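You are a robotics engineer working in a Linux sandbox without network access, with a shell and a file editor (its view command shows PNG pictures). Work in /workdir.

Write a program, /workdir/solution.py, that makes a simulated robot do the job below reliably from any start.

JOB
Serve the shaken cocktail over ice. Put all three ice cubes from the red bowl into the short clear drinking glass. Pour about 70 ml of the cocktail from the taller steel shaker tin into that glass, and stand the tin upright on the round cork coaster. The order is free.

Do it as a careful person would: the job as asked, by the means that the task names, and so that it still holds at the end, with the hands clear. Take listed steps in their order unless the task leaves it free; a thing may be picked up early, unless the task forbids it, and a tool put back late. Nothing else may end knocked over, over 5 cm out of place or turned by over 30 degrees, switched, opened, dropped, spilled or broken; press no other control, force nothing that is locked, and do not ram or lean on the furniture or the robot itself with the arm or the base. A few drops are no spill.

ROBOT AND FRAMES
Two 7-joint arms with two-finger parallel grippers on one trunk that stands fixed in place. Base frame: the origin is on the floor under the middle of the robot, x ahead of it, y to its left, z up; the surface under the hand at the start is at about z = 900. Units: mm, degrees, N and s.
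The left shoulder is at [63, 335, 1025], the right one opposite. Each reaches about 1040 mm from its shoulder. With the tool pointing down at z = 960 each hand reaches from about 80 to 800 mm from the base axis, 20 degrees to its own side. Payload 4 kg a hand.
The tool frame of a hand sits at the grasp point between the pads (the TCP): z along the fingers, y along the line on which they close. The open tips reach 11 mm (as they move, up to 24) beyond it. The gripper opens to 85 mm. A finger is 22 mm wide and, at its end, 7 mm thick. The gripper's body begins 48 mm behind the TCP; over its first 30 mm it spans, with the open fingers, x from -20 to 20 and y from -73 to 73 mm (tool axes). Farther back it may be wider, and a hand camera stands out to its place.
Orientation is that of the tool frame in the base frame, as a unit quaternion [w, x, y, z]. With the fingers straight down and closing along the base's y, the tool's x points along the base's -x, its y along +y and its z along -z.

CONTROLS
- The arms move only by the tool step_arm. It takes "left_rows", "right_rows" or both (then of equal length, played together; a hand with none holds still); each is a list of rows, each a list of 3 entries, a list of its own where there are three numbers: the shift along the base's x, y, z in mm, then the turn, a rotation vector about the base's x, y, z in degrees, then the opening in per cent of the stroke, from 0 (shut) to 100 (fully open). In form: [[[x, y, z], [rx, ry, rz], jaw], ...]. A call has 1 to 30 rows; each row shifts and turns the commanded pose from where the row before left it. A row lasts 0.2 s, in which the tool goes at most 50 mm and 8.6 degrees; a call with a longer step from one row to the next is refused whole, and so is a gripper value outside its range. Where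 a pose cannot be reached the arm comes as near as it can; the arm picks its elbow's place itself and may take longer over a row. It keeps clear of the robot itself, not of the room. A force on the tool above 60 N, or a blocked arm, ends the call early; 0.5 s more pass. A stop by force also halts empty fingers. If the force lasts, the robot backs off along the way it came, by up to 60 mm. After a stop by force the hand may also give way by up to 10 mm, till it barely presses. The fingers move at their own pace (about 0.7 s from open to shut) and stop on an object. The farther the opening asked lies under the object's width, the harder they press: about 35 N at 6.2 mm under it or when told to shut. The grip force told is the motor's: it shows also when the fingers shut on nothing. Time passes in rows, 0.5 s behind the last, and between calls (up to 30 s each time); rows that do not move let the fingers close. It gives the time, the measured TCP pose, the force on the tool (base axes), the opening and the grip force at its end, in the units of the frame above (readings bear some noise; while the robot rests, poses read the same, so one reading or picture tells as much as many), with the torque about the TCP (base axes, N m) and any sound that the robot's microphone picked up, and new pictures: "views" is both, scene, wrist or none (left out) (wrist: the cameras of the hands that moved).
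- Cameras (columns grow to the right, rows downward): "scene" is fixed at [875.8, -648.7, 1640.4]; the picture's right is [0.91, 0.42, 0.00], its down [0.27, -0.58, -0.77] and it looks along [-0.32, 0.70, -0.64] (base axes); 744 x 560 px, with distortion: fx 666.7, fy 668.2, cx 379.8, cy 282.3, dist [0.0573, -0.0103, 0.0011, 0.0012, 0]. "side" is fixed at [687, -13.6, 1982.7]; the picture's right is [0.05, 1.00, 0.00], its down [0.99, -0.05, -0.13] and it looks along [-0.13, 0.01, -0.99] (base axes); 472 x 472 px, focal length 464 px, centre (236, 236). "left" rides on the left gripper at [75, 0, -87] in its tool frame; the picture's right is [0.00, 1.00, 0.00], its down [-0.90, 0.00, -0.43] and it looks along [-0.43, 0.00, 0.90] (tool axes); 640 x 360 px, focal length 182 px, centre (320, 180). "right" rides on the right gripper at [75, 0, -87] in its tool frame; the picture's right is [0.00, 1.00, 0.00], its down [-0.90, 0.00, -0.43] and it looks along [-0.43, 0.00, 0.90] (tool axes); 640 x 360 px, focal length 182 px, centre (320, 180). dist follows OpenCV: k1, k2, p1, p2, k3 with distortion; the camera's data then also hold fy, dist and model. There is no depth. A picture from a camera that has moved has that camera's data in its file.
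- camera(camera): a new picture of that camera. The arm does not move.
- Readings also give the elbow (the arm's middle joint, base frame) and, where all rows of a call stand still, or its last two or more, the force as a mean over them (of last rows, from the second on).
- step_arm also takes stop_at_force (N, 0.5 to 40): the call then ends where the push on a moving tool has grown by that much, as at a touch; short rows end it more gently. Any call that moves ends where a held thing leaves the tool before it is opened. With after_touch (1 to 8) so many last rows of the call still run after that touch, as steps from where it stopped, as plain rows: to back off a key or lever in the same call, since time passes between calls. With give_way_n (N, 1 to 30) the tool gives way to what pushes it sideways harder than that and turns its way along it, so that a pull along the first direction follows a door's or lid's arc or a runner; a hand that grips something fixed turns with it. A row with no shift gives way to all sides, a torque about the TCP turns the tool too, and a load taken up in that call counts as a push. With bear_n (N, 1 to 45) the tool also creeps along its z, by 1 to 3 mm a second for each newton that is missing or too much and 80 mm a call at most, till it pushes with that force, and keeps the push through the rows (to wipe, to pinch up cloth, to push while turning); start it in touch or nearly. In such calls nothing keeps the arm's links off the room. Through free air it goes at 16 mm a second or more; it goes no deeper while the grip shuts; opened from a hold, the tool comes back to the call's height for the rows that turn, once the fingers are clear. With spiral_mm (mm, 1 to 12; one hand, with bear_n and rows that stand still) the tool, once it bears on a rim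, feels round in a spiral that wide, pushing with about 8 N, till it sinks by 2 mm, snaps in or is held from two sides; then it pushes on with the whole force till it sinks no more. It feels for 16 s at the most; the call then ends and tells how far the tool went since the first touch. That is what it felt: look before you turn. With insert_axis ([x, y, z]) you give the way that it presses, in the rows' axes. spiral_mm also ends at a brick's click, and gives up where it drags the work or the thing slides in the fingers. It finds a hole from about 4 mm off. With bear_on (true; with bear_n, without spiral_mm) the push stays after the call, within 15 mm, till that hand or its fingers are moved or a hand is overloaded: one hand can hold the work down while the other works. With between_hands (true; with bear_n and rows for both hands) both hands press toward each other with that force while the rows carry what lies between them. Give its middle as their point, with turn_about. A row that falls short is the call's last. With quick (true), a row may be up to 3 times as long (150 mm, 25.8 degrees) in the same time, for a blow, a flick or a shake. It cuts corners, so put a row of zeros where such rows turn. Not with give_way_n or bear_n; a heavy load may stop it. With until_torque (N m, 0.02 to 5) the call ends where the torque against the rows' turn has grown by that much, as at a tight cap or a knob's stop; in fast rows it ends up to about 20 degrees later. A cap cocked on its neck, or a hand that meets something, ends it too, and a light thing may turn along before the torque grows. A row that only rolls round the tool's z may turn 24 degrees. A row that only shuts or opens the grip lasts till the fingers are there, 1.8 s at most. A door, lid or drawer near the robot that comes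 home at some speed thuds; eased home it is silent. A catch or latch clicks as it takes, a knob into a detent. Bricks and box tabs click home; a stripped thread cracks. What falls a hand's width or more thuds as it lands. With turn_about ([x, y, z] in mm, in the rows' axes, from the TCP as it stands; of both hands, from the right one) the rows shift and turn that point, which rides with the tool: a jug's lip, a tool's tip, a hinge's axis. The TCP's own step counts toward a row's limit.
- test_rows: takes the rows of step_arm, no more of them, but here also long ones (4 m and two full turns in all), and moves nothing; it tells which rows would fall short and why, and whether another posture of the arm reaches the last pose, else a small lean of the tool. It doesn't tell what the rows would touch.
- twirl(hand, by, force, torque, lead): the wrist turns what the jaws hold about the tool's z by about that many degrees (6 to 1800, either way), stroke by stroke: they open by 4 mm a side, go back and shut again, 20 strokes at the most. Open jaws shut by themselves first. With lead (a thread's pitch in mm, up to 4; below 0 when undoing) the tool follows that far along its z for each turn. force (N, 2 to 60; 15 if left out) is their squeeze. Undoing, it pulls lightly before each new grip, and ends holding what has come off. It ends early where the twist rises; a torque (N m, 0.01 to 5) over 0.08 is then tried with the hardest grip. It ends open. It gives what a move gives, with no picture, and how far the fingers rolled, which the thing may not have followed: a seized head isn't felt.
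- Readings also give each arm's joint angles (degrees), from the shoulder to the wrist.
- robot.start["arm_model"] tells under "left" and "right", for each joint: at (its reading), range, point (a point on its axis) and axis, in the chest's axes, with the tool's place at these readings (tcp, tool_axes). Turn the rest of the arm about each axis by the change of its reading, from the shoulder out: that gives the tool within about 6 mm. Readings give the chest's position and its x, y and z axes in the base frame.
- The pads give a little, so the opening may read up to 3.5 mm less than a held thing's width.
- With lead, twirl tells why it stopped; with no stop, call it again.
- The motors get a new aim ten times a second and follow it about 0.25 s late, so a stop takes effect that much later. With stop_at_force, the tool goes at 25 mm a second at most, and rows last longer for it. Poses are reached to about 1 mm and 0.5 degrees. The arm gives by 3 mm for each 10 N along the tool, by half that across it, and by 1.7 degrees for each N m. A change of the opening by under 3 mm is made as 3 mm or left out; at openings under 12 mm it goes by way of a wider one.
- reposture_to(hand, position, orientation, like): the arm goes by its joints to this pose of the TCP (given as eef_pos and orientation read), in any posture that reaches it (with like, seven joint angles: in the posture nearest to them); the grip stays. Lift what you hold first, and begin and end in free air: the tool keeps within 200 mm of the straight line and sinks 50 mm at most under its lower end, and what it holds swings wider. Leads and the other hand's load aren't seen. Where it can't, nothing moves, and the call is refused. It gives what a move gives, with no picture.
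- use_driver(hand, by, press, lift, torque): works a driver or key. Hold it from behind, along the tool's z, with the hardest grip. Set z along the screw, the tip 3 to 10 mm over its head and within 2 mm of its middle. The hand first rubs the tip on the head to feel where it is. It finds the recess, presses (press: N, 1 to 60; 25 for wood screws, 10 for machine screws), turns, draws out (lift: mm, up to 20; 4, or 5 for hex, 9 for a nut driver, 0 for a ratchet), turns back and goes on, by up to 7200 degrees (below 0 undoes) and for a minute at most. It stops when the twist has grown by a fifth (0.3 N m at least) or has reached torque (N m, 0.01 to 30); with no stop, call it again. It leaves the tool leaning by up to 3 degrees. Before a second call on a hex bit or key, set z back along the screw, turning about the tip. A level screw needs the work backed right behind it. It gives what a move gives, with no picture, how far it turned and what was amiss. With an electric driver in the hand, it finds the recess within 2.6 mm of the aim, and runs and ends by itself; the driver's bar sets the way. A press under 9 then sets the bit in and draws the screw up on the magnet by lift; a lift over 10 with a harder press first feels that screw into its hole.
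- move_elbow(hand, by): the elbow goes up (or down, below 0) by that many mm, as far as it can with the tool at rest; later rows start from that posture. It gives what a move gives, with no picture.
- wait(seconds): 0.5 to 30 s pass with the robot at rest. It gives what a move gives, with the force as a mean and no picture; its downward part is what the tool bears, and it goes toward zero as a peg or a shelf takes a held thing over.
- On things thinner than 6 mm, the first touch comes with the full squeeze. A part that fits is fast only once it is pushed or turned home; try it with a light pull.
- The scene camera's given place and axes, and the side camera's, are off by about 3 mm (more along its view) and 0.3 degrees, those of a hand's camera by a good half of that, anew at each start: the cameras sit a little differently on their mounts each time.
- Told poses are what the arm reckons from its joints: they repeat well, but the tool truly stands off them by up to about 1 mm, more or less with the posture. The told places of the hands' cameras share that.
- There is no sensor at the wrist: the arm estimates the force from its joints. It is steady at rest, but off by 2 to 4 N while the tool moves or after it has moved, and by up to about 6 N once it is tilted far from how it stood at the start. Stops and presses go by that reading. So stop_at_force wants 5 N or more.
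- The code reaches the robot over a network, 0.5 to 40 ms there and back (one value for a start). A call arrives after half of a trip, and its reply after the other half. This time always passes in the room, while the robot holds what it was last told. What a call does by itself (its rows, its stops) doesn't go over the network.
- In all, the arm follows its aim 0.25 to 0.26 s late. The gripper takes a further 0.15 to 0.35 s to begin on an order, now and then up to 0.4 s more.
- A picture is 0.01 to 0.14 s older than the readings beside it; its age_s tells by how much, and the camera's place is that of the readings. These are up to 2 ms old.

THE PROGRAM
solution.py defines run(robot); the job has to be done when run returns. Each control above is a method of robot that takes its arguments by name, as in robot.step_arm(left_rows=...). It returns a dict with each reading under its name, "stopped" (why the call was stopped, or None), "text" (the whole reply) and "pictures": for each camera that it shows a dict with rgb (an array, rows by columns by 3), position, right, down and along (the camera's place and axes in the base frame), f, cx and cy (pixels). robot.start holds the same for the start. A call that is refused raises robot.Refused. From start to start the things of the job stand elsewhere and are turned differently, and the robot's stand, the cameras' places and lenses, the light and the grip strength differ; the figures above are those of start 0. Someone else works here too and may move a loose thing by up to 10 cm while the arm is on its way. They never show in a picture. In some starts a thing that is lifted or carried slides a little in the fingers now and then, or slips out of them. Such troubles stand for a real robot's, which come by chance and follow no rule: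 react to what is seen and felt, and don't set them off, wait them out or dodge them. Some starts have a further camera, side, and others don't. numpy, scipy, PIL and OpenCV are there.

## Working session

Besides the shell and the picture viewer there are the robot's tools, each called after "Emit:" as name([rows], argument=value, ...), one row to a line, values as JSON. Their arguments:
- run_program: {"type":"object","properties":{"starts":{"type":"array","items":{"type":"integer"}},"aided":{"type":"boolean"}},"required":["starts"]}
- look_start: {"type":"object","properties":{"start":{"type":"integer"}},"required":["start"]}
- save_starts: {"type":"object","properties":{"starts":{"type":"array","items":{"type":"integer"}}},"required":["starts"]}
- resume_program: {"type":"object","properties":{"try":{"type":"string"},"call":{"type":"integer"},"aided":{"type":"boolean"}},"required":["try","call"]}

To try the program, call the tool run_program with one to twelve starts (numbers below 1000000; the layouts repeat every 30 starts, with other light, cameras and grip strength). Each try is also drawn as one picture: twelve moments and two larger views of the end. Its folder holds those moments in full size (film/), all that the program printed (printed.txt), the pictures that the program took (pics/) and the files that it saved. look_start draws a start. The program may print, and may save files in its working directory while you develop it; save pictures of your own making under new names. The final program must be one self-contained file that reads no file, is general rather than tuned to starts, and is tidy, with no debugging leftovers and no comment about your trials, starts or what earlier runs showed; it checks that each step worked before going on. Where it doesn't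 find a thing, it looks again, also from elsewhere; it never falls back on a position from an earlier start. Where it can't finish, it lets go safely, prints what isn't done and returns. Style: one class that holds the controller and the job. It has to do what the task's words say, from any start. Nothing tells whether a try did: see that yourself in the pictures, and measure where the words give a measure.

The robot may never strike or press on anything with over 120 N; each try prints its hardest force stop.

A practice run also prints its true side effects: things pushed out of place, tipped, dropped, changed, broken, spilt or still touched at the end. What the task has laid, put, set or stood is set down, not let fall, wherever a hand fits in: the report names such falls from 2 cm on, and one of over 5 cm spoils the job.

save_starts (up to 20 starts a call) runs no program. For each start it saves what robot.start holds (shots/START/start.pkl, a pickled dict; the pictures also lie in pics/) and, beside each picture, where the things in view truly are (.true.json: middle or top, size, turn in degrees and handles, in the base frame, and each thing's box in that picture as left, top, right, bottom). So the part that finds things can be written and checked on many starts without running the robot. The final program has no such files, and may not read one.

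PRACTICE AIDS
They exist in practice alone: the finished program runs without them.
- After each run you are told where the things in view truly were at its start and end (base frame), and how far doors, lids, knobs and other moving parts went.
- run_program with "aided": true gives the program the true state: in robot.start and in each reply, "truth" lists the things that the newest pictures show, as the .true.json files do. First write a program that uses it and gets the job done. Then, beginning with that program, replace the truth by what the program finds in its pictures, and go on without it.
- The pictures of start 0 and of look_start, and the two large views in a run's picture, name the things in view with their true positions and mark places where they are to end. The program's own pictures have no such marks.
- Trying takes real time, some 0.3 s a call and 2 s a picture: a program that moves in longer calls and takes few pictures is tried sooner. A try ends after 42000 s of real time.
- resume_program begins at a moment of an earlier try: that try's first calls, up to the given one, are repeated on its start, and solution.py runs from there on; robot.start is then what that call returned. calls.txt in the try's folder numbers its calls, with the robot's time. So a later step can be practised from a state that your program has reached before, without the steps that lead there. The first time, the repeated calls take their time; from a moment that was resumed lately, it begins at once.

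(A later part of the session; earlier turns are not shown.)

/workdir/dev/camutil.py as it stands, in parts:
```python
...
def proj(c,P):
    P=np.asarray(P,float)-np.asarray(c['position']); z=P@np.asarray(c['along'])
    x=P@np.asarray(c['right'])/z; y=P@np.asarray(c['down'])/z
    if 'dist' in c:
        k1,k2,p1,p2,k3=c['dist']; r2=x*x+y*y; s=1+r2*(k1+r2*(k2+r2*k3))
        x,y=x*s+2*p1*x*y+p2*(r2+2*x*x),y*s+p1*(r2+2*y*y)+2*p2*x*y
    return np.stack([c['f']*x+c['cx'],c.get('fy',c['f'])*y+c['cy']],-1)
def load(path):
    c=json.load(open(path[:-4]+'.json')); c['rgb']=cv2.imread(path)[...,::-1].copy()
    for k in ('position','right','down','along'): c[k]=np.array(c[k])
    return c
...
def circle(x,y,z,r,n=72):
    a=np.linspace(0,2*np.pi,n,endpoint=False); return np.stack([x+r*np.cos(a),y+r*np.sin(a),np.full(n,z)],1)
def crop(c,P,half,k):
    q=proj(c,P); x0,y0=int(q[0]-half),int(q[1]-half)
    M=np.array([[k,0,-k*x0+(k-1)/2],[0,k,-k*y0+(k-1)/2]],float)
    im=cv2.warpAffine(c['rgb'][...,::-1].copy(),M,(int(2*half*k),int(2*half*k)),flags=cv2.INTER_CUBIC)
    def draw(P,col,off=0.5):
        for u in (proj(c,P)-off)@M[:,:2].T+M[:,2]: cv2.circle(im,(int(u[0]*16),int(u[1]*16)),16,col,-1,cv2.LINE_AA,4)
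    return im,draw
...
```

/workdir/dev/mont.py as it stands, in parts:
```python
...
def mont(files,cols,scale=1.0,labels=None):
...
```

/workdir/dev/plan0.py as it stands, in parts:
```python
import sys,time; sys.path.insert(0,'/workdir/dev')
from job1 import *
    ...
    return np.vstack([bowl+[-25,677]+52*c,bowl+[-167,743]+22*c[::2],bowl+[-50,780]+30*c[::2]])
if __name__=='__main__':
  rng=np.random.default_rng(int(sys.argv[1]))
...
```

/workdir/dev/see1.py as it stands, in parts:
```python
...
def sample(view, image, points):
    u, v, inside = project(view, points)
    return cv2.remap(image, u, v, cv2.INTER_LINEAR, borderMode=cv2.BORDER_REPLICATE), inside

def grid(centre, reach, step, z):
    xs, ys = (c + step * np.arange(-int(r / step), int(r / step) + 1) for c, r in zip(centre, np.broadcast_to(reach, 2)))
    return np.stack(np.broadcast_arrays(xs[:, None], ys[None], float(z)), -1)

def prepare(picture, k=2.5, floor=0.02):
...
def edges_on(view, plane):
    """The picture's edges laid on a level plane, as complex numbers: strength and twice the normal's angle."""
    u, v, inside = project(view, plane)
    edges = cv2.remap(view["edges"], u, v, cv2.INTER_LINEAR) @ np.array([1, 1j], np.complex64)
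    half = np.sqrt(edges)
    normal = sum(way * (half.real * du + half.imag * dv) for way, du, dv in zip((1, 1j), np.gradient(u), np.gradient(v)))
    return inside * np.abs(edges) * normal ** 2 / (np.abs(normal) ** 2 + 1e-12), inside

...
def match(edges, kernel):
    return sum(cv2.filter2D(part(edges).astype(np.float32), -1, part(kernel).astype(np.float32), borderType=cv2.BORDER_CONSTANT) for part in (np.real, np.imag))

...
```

```bash
cd /workdir; for d in runs/01[1-6]*; do echo == $d; grep -v "^\[[0-9]*\] \[[0-9-]*, " $d/log.txt | grep -v "changed by as much" | cut -c1-230; done
```

```text
== runs/011_start1
[18] grasp 45 23
[27] width 80.5 [84, 36, 1, 108, -133, -93, 28] [-1.0, -4.6, 0.9]
[29] lifted tin in hand [ 0.8  0.6 90.9] 1 79.6
[29] width 79.6 [0.1, -3.9, -3.2]
[29] pour 35 55 (110, 25, 125, 1022) 70
[36] glass1 MOVED glass [521. 137.] [533. 194.]
[38] pour 50 46 (110, 25, 125, 1022) 54
[48] glass2 tin in hand [ 0.2  0.1 95. ] 45 78.9
[81] [(68.0, 0, 0.01), (70.0, 0, 0.01), (72.0, 0, 0.01), (74.0, 0, 0.01), (76.0, 1, 0.12), (78.0, 18, 0.16), (80.0, 39, 0.17), (81.4, 72, 0.16)] [56, 42, 6, 103, -120, -102, 114] 78.9
[86] poured tin in hand [ 0.1 -0.4 98. ] 4 78.4
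[86] final (np.float64(68.86325376678239), np.float32(0.19441313))
[88] place (20, 0) 22
[88] watch (75, 25, 230, 1130) 49
[100] down [ 0.2 -0.4 -6.9] [-0.7, -1.2, 1.8] [35, 42, 17, 99, -66, -36, 32]
[106] placed MOVED tin [779. 243.] [774. 239.]
[120] cube [558.0, -247.0, 916.0] 90.0 [ 559.  -247.2  927.6] 32.0 23.4
[122] drop (80, 65) 61
[122] STOP stopped in row 3 (right hand): the held thing left the tool; the commanded pose is now the measured one
[134] cube [553.0, -237.0, 918.0] -85.0 [ 554.  -237.   927.7] 32.0 18.1
[134] STOP stopped in row 7 (right hand): the held thing left the tool; the commanded pose is now the measured one
== runs/011_start11
[18] grasp 35 89
[26] width 80.0 [69, 33, -3, 117, -113, -82, 29] [0.9, 0.5, -1.8]
[28] width 80.0 [1.6, -1.3, -6.3]
[28] pour 0 61 (80, 25, 125, 1022) 62
[82] [(68.0, 0, 0.01), (70.0, 0, 0.0), (72.0, 0, 0.01), (74.0, 0, 0.02), (76.0, 0, 0.02), (78.0, 12, 0.13), (80.0, 35, 0.12), (81.6, 55, 0.13), (82.3, 73, 0.13)] [40, 36, 24, 126, -43, -63, 86] 80.0
[88] final (np.float64(66.08255978034974), np.float32(0.27799457))
[90] place (50, 10) 6
[90] watch (60, 25, 230, 1200) -43
== runs/011_start12
[18] grasp 35 98
[26] width 80.7 [67, 28, -1, 128, -109, -77, 24] [-1.4, -0.5, -2.2]
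[28] width 80.7 [0.2, 0.1, -5.0]
[28] pour 10 54 (60, 25, 125, 1022) 34
[84] [(68.0, 0, 0.01), (70.0, 0, 0.02), (72.0, 0, 0.02), (74.0, 0, 0.01), (76.0, 0, 0.03), (78.0, 1, 0.09), (80.0, 30, 0.17), (81.8, 56, 0.17), (82.4, 69, 0.17)] [39, 50, 41, 99, -55, -40, 93] 80.7
[89] final (np.float64(67.47131785967444), np.float32(0.19205117))
[91] place (10, 0) 24
[91] watch (90, 25, 310, 1130) 7
[104] down [ 0.8 -0.7  0.1] [-2.3, -0.4, -0.8] [48, 30, 9, 124, -63, -51, 23]
[123] cube [608.0, -197.0, 916.0] 90.0 [ 608.5 -197.4  927.4] 31.8 18.1
[125] drop (50, 30) 16
[146] cube [579.0, -199.0, 916.0] 89.0 [ 579.4 -199.2  927.3] 31.4 17.5
[148] drop (50, 30) 16
[170] cube [549.0, -198.0, 917.0] 89.0 [ 549.6 -197.5  927.3] 31.4 17.5
[172] drop (50, 30) 16
[189] [[819.0, 254.0, 925.0], [828.0, 277.0, 930.0], [818.0, 254.0, 953.0]] {'tin': array([617., 151.]), 'glass': array([823., 266.]), 'coaster': array([616., 151.]), 'bowl': array([ 578., -197.])}
== runs/011_start20
[19] grasp 35 85
[27] width 79.9 [69, 37, -1, 107, -113, -83, 35] [2.0, -3.8, 2.7]
[29] lifted tin in hand [ 0.7  1.9 88.1] 1 79.9
[29] width 79.9 [1.1, -1.4, -2.1]
[29] pour 5 77 (60, 25, 125, 1022) 45
[48] glass2 tin in hand [-1.3  0.8 85.9] 43 79.9
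[89] [(68.0, 0, 0.01), (70.0, 0, 0.01), (72.0, 0, 0.01), (74.0, 0, 0.01), (76.0, 0, 0.01), (78.0, 0, 0.06), (80.0, 17, 0.13), (82.0, 48, 0.13), (83.0, 59, 0.13), (83.5, 67, 0.14)] [38, 55, 24, 77, -74, -46, 122] 79.9
[95] final (np.float64(66.08255978034974), np.float32(0.14471656))
[97] place (10, 0) 26
[97] watch (75, 25, 230, 1130) 23
[103] coaster2 tin in hand [ 0.1  2.5 88.4] 2 79.9
[107] down [-0.2 -0.3  1.8] [1.8, -0.7, 3.8] [43, 41, 8, 97, -72, -43, 40]
[112] placed MOVED tin [740.  86.] [735.  85.]
[126] cube [658.0, -297.0, 916.0] 90.0 [ 658.9 -297.1  927.2] 32.0 26.0
[129] drop (40, 40) -6
[144] bowl0 MOVED tin [735.  85.] [655.  -3.]
[151] cube [628.0, -300.0, 916.0] 90.0 [ 628.9 -299.9  927.2] 31.7 25.2
[153] drop (40, 35) 27
[176] cube [597.0, -300.0, 917.0] 90.0 [ 598.2 -300.1  927.2] 31.7 25.5
[178] drop (30, 35) 19
[196] [[870.0, 103.0, 932.0], [875.0, 118.0, 956.0]] {'tin': array([655.,  -3.]), 'glass': array([881., 110.]), 'coaster': array([740.,  86.]), 'bowl': array([ 628., -297.])}
== runs/011_start24
[18] grasp 35 79
[26] width 80.7 [71, 36, -3, 110, -115, -85, 32] [1.4, -0.2, 1.5]
[28] width 79.9 [1.5, -0.4, -4.3]
[28] pour -5 77 (60, 25, 125, 1055) 52
[47] glass2 tin in hand [ 0.9 -0.8 91.3] 44 79.5
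[80] [(68.0, 0, 0.01), (70.0, 0, 0.03), (72.0, 0, 0.01), (74.0, 0, 0.01), (76.0, 1, 0.1), (78.0, 11, 0.19), (80.0, 30, 0.18), (81.8, 70, 0.17)] [44, 64, 12, 52, -84, -51, 142] 79.5
[85] final (np.float64(66.08255978034974), np.float32(0.19181125))
[87] place (10, 0) 57
[87] watch (60, 25, 310, 1130) 100
[100] down [ 0.3 -0.2 -2.2] [1.8, -1.2, 1.5] [31, 46, 8, 86, -66, -34, 43]
[121] cube [658.0, -297.0, 916.0] 90.0 [ 658.7 -297.8  927.3] 31.8 24.7
[124] drop (30, 50) 36
[124] STOP stopped in row 8 (right hand): the held thing left the tool; the commanded pose is now the measured one
[136] cube [628.0, -300.0, 916.0] 90.0 [ 628.4 -299.2  927.4] 31.4 25.1
[139] drop (30, 45) 61
[158] cube [598.0, -301.0, 917.0] 91.0 [ 598.7 -301.7  927.5] 31.4 25.1
[160] drop (30, 45) 65
[174] [[763.0, -315.0, 914.0], [860.0, -119.0, 942.0]] {'tin': array([838., 144.]), 'glass': array([ 869., -112.]), 'coaster': array([837., 145.]), 'bowl': array([ 628., -297.])}
== runs/011_start7
[18] grasp 40 29
[26] width 79.9 [80, 36, -5, 110, -127, -93, 26] [-0.9, 1.9, 2.8]
[28] width 79.9 [-0.5, -1.1, -2.5]
[28] pour 60 26 (110, 25, 125, 1022) 32
[76] [(68.0, 0, 0.01), (70.0, 0, 0.0), (72.0, 0, 0.0), (74.0, 0, 0.0), (76.0, 0, 0.06), (78.0, 12, 0.15), (80.0, 44, 0.12), (81.2, 66, 0.12)] [46, 44, 3, 98, -121, -106, 115] 79.9
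[81] final (np.float64(67.47131785967444), np.float32(0.1513444))
[82] place (10, 0) 19
[82] watch (60, 40, 230, 1130) -16
[94] down [ 0.3 -0.2  0.6] [0.6, -1.1, 3.9] [37, 36, 6, 109, -60, -44, 30]
[113] cube [558.0, -247.0, 916.0] 90.0 [ 558.1 -246.8  927.5] 31.9 29.2
[116] drop (80, 55) 50
[136] cube [528.0, -250.0, 916.0] 90.0 [ 528.5 -250.5  927.7] 31.7 26.5
[139] drop (80, 55) 52
[160] cube [498.0, -251.0, 917.0] 90.0 [ 498.6 -251.3  927.3] 31.7 26.0
[163] drop (80, 55) 54
[180] [[553.0, 239.0, 948.0], [552.0, 242.0, 924.0], [549.0, 243.0, 973.0]] {'tin': array([714., 150.]), 'glass': array([555., 248.]), 'coaster': array([714., 150.]), 'bowl': array([ 528., -247.])}
```

```bash
cd /workdir && cat > dev/data.py <<'E'
import glob,pickle,cv2,numpy as np
def samples(pat,runs='runs/*'):
    for f in sorted(glob.glob(f'/workdir/{runs}/[0-9][0-9][0-9]_{pat}.pkl')):
        d=pickle.load(open(f,'rb')); d['file']=f; d['name']=f.split('/')[-2].split('_start')[-1]+':'+f.split('/')[-1][:-4]; yield d
def bgr(v): return v['rgb'][...,::-1].copy()
E
python3 - <<'E'
import sys; sys.path.insert(0,'dev')
from data import *; from mont import mont
ims=[];lab=[]
for pat,cam in (('tin0','left'),('tin1','left'),('lifted','left'),('placed','left'),('coaster1','right'),('coaster2','right')):
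    for r in ('runs/011_start1','runs/011_start20'):
        d=next(samples(pat,r)); ims.append(bgr(d['pictures'][cam])); lab.append(d['name'])
cv2.imwrite('view/a.png',mont(ims,3,0.85,lab))
E
```

```text
(no output)
```

View /workdir/view/a.png

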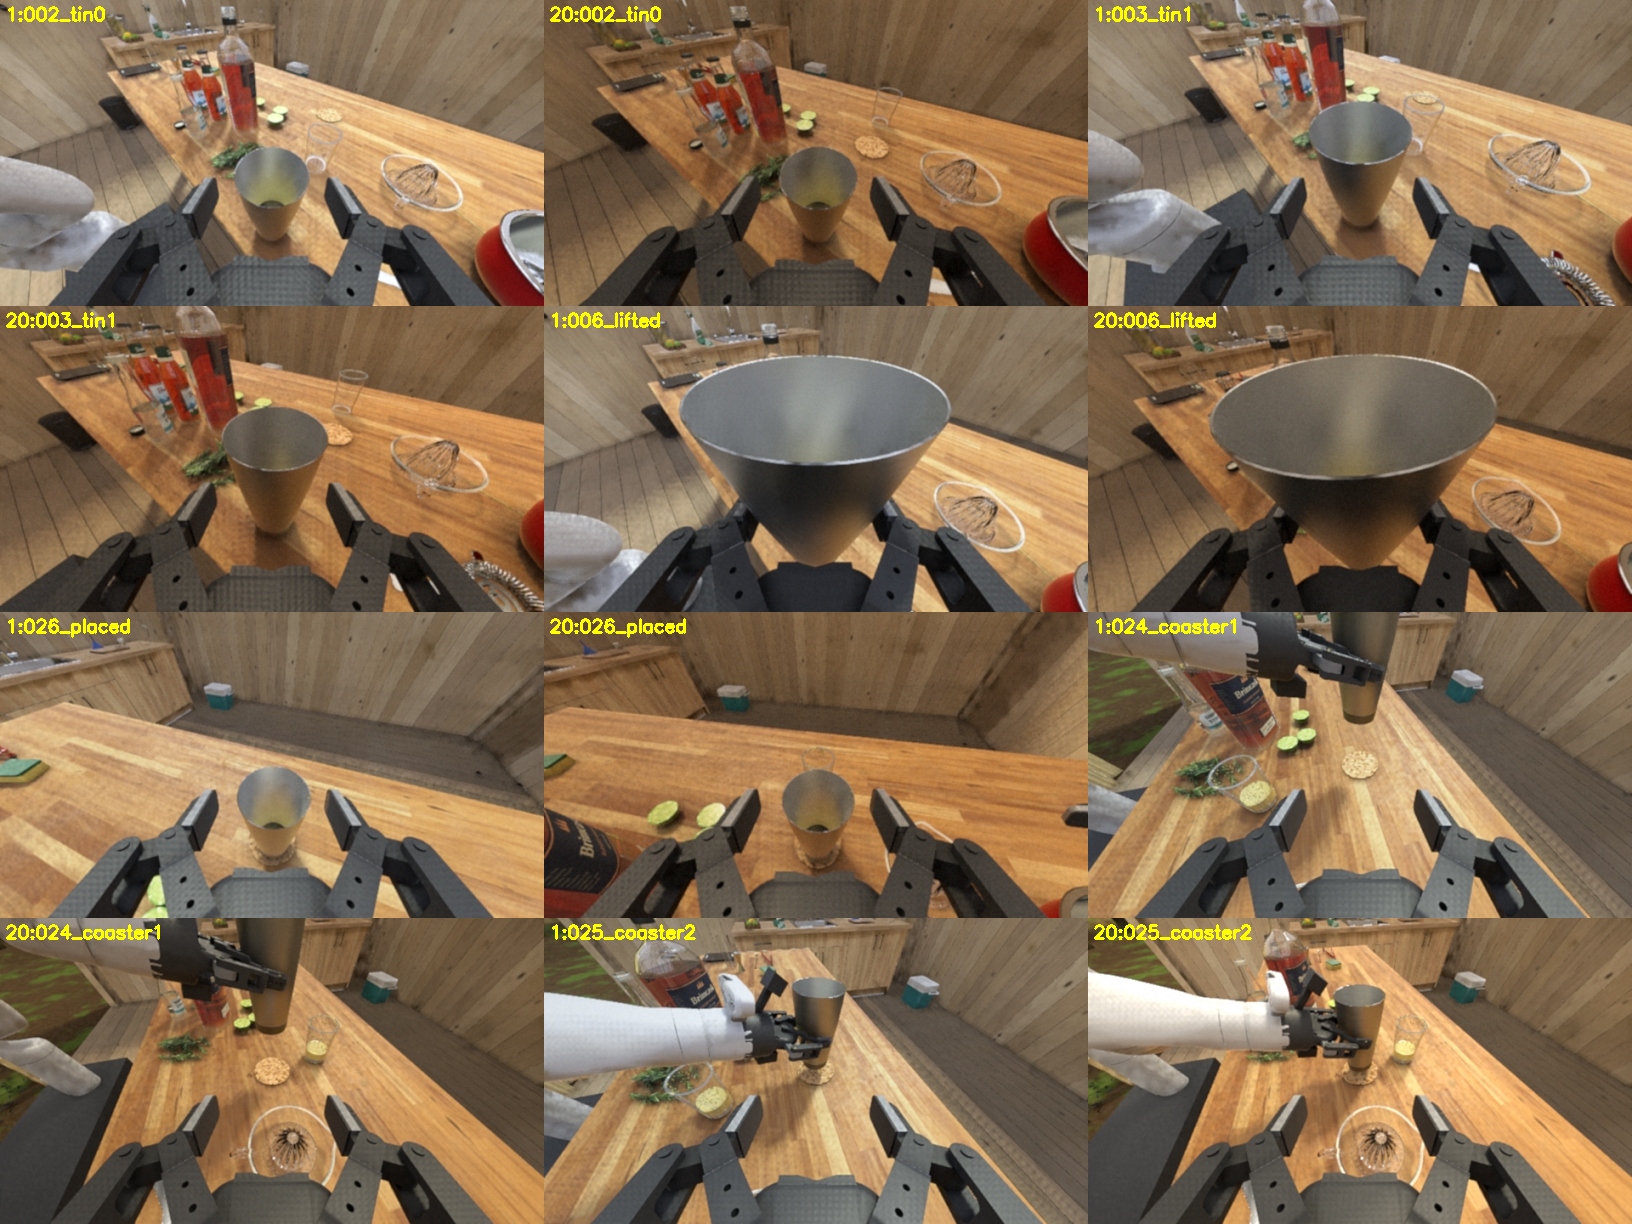

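```bash
cd /workdir && python3 - <<'E'
import sys; sys.path.insert(0,'dev')
from data import *; from mont import mont; from camutil import crop,proj
ims=[];lab=[]
S=[d for r in ('runs/011_start1','runs/011_start24','runs/011_start7','runs/011_start12') for d in list(samples('bowl[012]',r))[:(9 if r.endswith('t1') else 6 if r.endswith('24') else 3)]]
for d in S[:20]:
    v=d['pictures']['right']; im,draw=crop(v,[*d['places']['bowl'],915],75,2.2); ims.append(im); lab.append(d['name'])
cv2.imwrite('view/a.png',mont(ims,5,1,lab))
E
```

```text
(no output)
```

View /workdir/view/a.png

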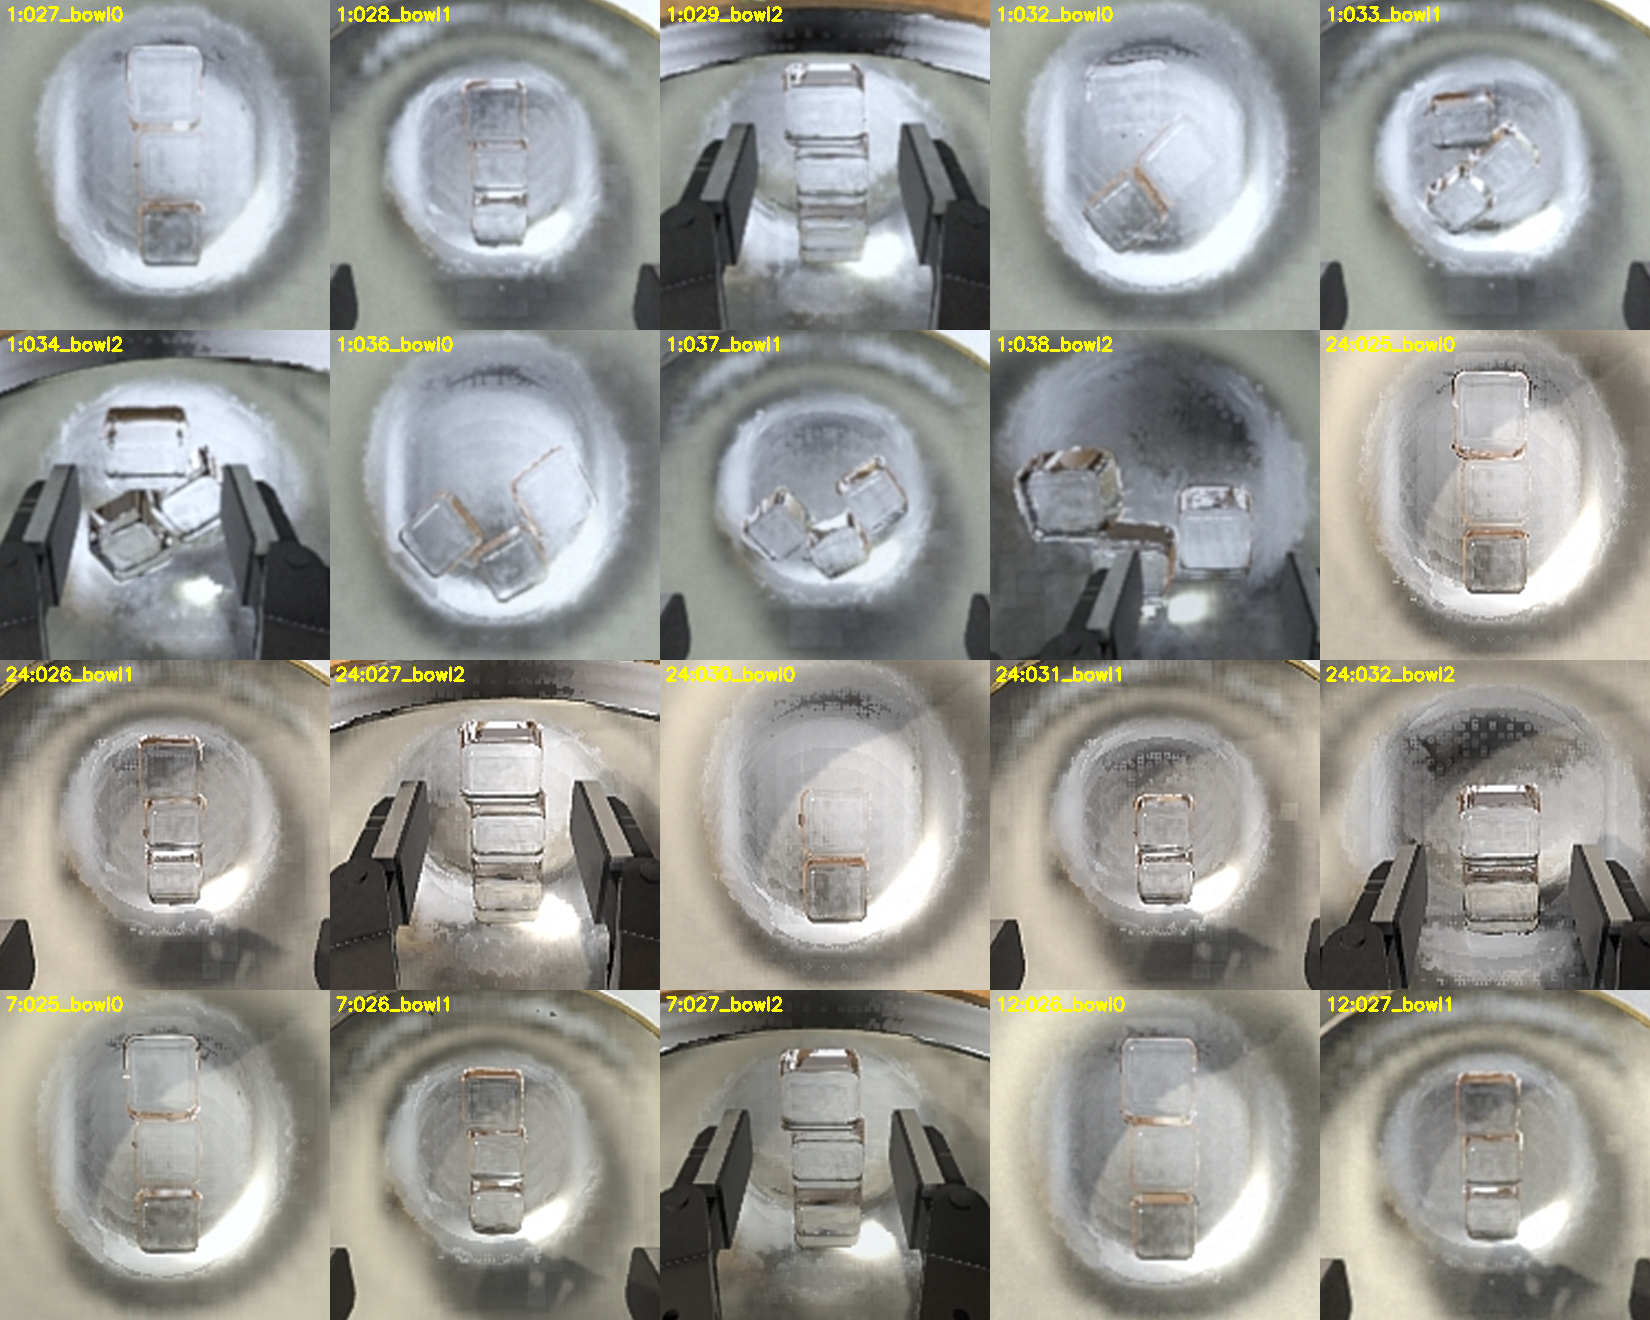

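```bash
cd /workdir && cat > dev/cube0.py <<'E'
import sys; sys.path.insert(0,'/workdir/dev')
from data import *; from mont import mont; from see1 import *
def rect(w,d,yaw,step,blur):
    n=int((np.hypot(w,d)/2+2*blur)/step)+1
    turn=np.exp(1j*np.radians(yaw))
    s=step*(np.arange(-n,n+1)[:,None]+1j*np.arange(-n,n+1))/turn
    a=np.exp(-0.5*((np.abs(s.real)-w/2)/blur)**2)*(np.abs(s.imag)<d/2-1.5)
    b=np.exp(-0.5*((np.abs(s.imag)-d/2)/blur)**2)*(np.abs(s.real)<w/2-1.5)
    return (a-b)/(a+b).sum()*turn**2
def groups(runs='runs/01*'):
    S=list(samples('bowl[012]',runs)); G=[]
    for d in S:
        if d['tag']=='bowl0': G.append([])
        G[-1].append(d)
    return G
YAWS=np.arange(0,180,7.5)
def scores(views,centre,parts,step=1.,reach=75,blur=1.2):
    tot=0
    for z,w,d,wt in parts:
        plane=grid(centre,reach,step,z)
        E=sum(edges_on(v,plane)[0] for v in views)/len(views)
        tot=tot+wt*np.array([match(E,rect(w,d,y,step,blur)) for y in YAWS])
    return tot,plane
def peaks(S,plane,n=5,sep=22):
    S=S.copy();out=[]
    for k in range(n):
        i=np.unravel_index(S.argmax(),S.shape);p=plane[i[1:]][:2];out.append((S[i],p,YAWS[i[0]]))
        S[:,np.linalg.norm(plane[...,:2]-p,axis=2)<sep]=-1
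    return out
if __name__=='__main__':
    G=groups(); ims=[];lab=[]
    for g in G[3:]:
        if len(g)<3: continue
        V=[prepare(d['pictures']['right'],4,0.03) for d in g]; b=g[0]['places']['bowl']
        if len(ims)>=20: break
        for z in (928,904):
            P=grid(b,60,0.375,z); im=np.mean([sample(v,v['rgb'],P)[0] for v in V[:2]],0).astype(np.uint8)[...,::-1].copy()
            E=sum(np.abs(edges_on(v,P)[0]) for v in V[:3])/3; im=cv2.cvtColor((E*255).astype(np.uint8),cv2.COLOR_GRAY2BGR)
            for t in g[0]['cubes']:
                c=(np.array(t['centre'][:2])-P[0,0,:2])/0.375; e=np.exp(1j*np.radians(t['yaw']))
                for sx in (-1,1):
                    for sy in (-1,1):
                        q=(sx*16+1j*sy*14)*e/0.375; cv2.circle(im,(int(c[1]+q.imag),int(c[0]+q.real)),2,(0,0,255),-1)
            ims.append(im);lab.append(g[0]['name']+f' {z}')
    cv2.imwrite('/workdir/view/a.png',mont(ims,4,1,lab)[:1284])
E
python3 dev/cube0.py
```

```text
(no output)
```

View /workdir/view/a.png

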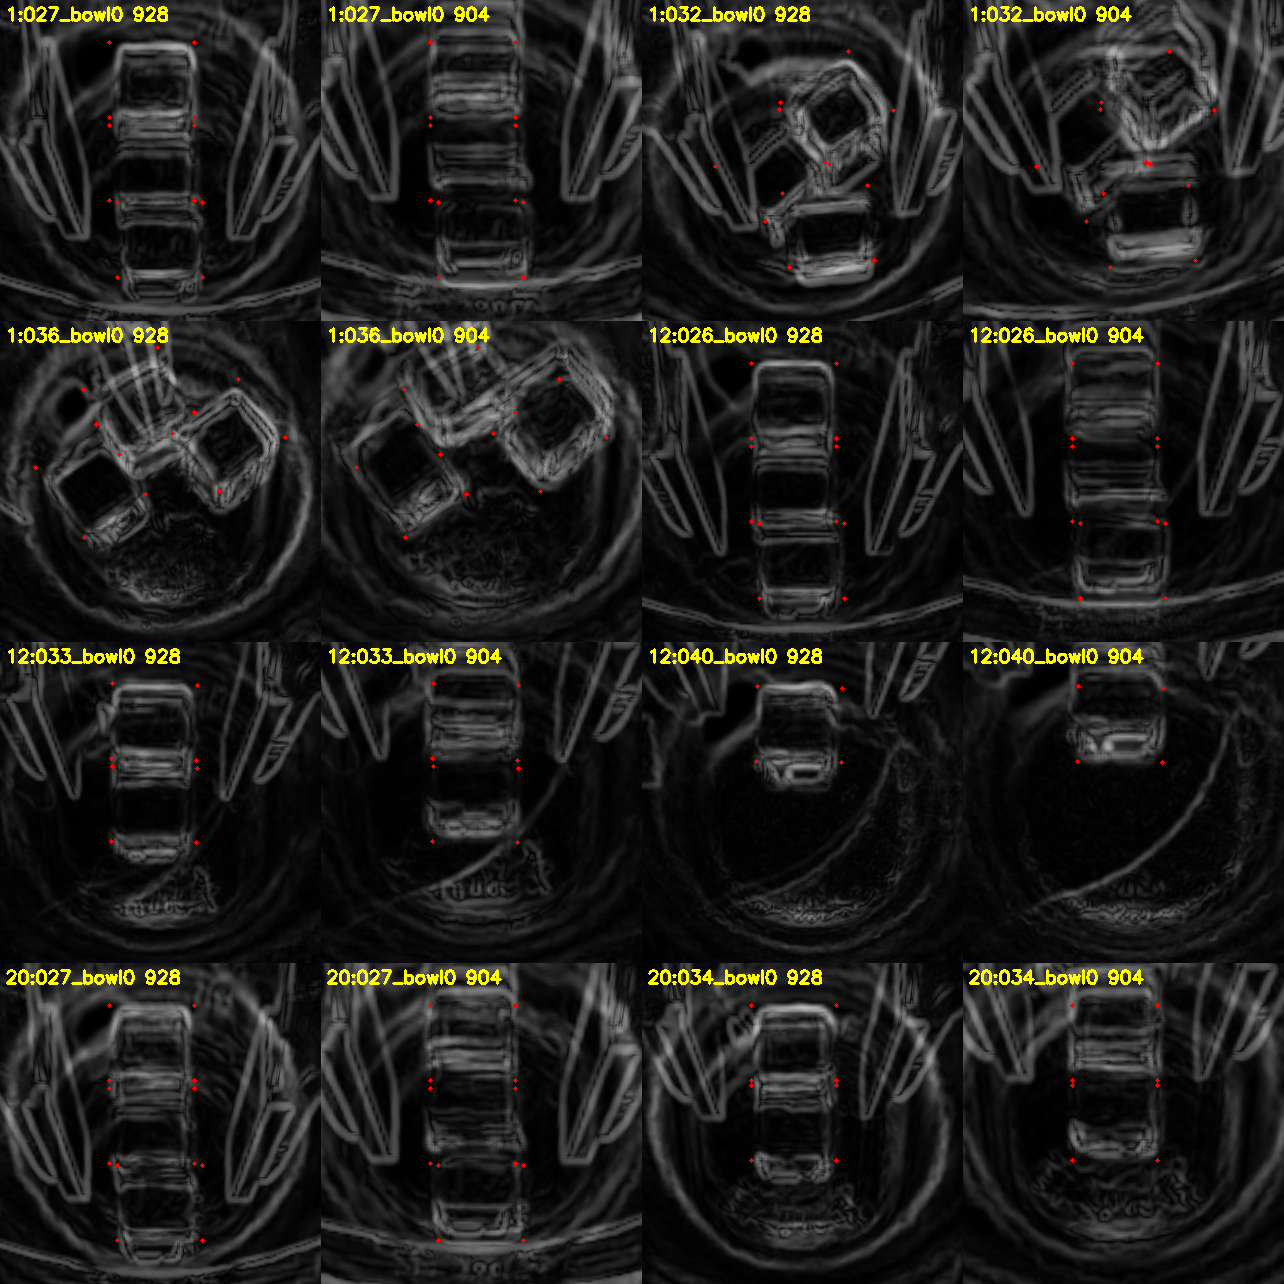

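```bash
cd /workdir && python3 - <<'E'
import sys; sys.path.insert(0,'dev')
from data import *; from mont import mont; from camutil import crop,proj
ims=[];lab=[]
for d in samples('*','runs/011_start24'):
    n=int(d['name'].split(':')[1][:3])
    if n<28: continue
    if d['tag']=='slip': print(d['readings']['right_eef_pos'],[(t['centre'],t['size'],t['tilt'],t['foot_top_z']) for t in d['cubes']])
    for c,v in d['pictures'].items():
        q=proj(v,[763,-315,914]); h,w=v['rgb'].shape[:2]
        if 0<q[0]<w and 0<q[1]<h and len(ims)<15: ims.append(crop(v,[763,-315,914],55,3)[0]); lab.append(d['name']+c)
cv2.imwrite('view/a.png',mont(ims,5,1,lab))
for d in samples('slip','runs/011_start1'): print(d['readings']['right_eef_pos'])
E
```

```text
[799.2, -152.9, 1091.2] [([628.0, -300.0, 916.0], [32.0, 28.0, 24.0], 0, [904.0, 928.0]), ([807.0, -254.0, 919.0], [32.0, 29.0, 24.0], 124, [896.0, 941.0]), ([599.0, -301.0, 917.0], [32.0, 29.0, 25.0], 0, [904.0, 929.0]), ([801.0, -264.0, 917.0], [32.0, 29.0, 24.0], 103, [900.0, 934.0]), ([797.0, -271.0, 915.0], [32.0, 29.0, 24.0], 87, [900.0, 931.0])]
[549.9, -177.7, 1086.8]
[552.6, -236.9, 1042.2]
```

View /workdir/view/a.png

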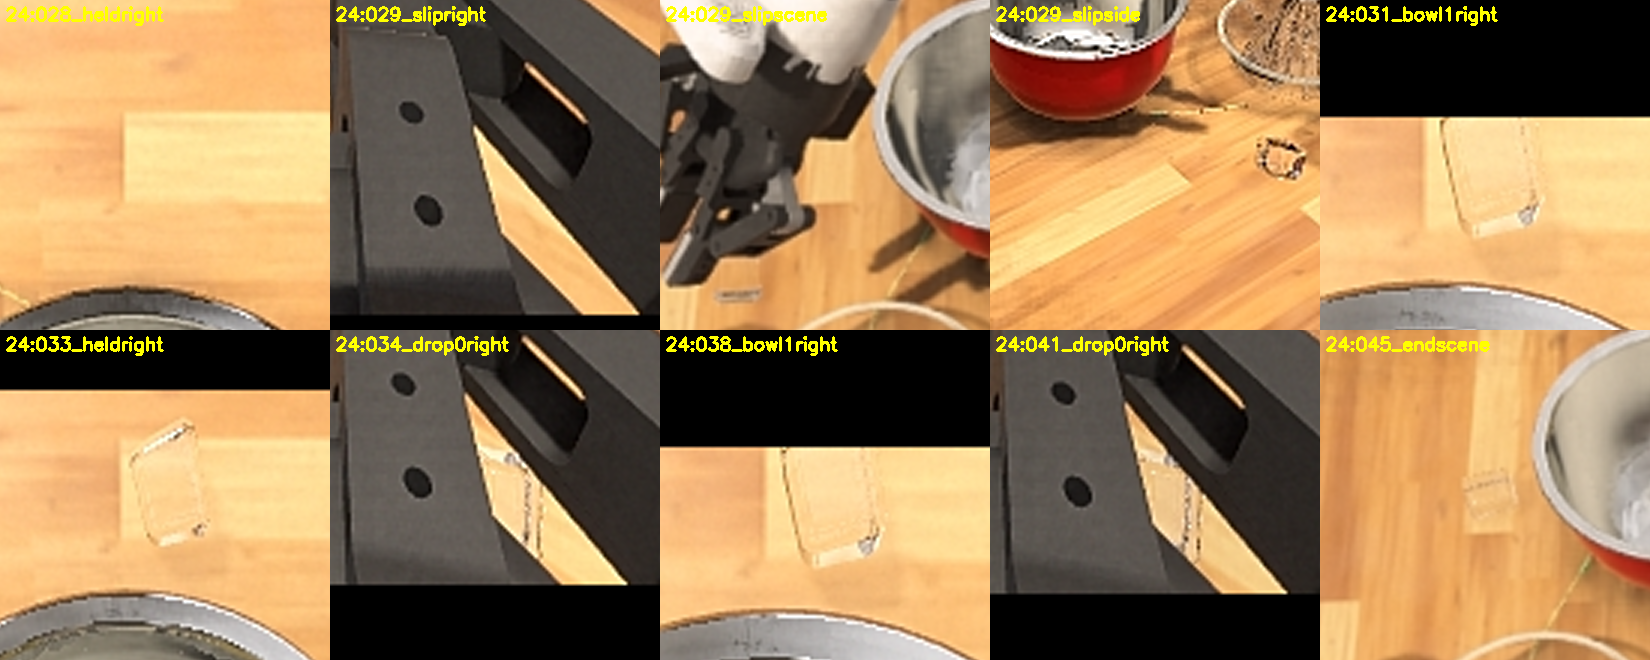

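```bash
cd /workdir && cat > dev/maps0.py <<'E'
import sys; sys.path.insert(0,'/workdir/dev')
from data import *; from mont import mont; from see1 import *
STEP=5.
def G(z): return grid((640,0),(400,640),STEP,z)
def wood(v):
    hsv=cv2.cvtColor(cv2.GaussianBlur(v['rgb'].astype(np.float32)/255,(0,0),1.0),cv2.COLOR_RGB2HSV)
    S,ok=sample(v,hsv,grid((700,0),(250,350),10,900)); ok&=(S[...,1]>0.2)&(S[...,2]>0.25)
    h,s,val=np.median(S[ok],0)
    return ((hsv[...,0]>h-10)&(hsv[...,0]<h+22)&(hsv[...,1]>0.5*s)&(hsv[...,2]>0.3*val)).astype(np.float32)
def maps(V):
    tall=[];busy=[]
    for v in V:
        W=wood(v); S=[sample(v,W,G(z)) for z in range(930,1080,20)]
        seen=np.mean([s[1] for s in S],0)>0.7
        tall.append(np.where(seen,np.sum([s[0]*s[1] for s in S],0)/np.maximum(np.sum([s[1] for s in S],0),1),np.nan))
        E=cv2.GaussianBlur(np.maximum(np.linalg.norm(v['edges'],axis=2)**2,1-W),(0,0),1.5)
        s,ok=sample(v,E,G(935)); busy.append(np.where(ok,cv2.GaussianBlur(s,(0,0),2),np.nan))
    import warnings; warnings.simplefilter('ignore')
    return np.nanmax(tall,0),np.nanpercentile(busy,25,axis=0)
if __name__=='__main__':
    ims=[];lab=[]
    for d in samples('survey'):
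        s=int(d['name'].split(':')[0]); st=pickle.load(open(f'/workdir/shots/{s}/start.pkl','rb'))
        for noside in (0,1):
            V=[prepare(p,4,0.03) for n,p in [*d['pictures'].items(),*st['pictures'].items()] if not(noside and n=='side')]
            t,b=maps(V)
            im=np.dstack([255*(t<0.6),np.clip(np.nan_to_num(b)*600,0,255)*0.6+100*(b>0.15),255*(t<0.6)]).astype(np.uint8)
            im=cv2.resize(im,None,fx=1.6,fy=1.6,interpolation=cv2.INTER_NEAREST)
            o=G(0)[0,0,:2]; P=d['places']
            for p,r in ((P['tin'],47),(P['glass'],38),(P['coaster'],50),(P['bowl'],92),(P['bowl']+[-25,677],60),(P['bowl']+[75,186],70)):
                q=(p-o)/STEP*1.6; cv2.circle(im,(int(q[1]),int(q[0])),int(r/STEP*1.6),(0,0,255),1)
            ims.append(im);lab.append(s)
    cv2.imwrite('/workdir/view/a.png',mont(ims,4,1,lab))
E
python3 dev/maps0.py
```

```text
(no output)
```

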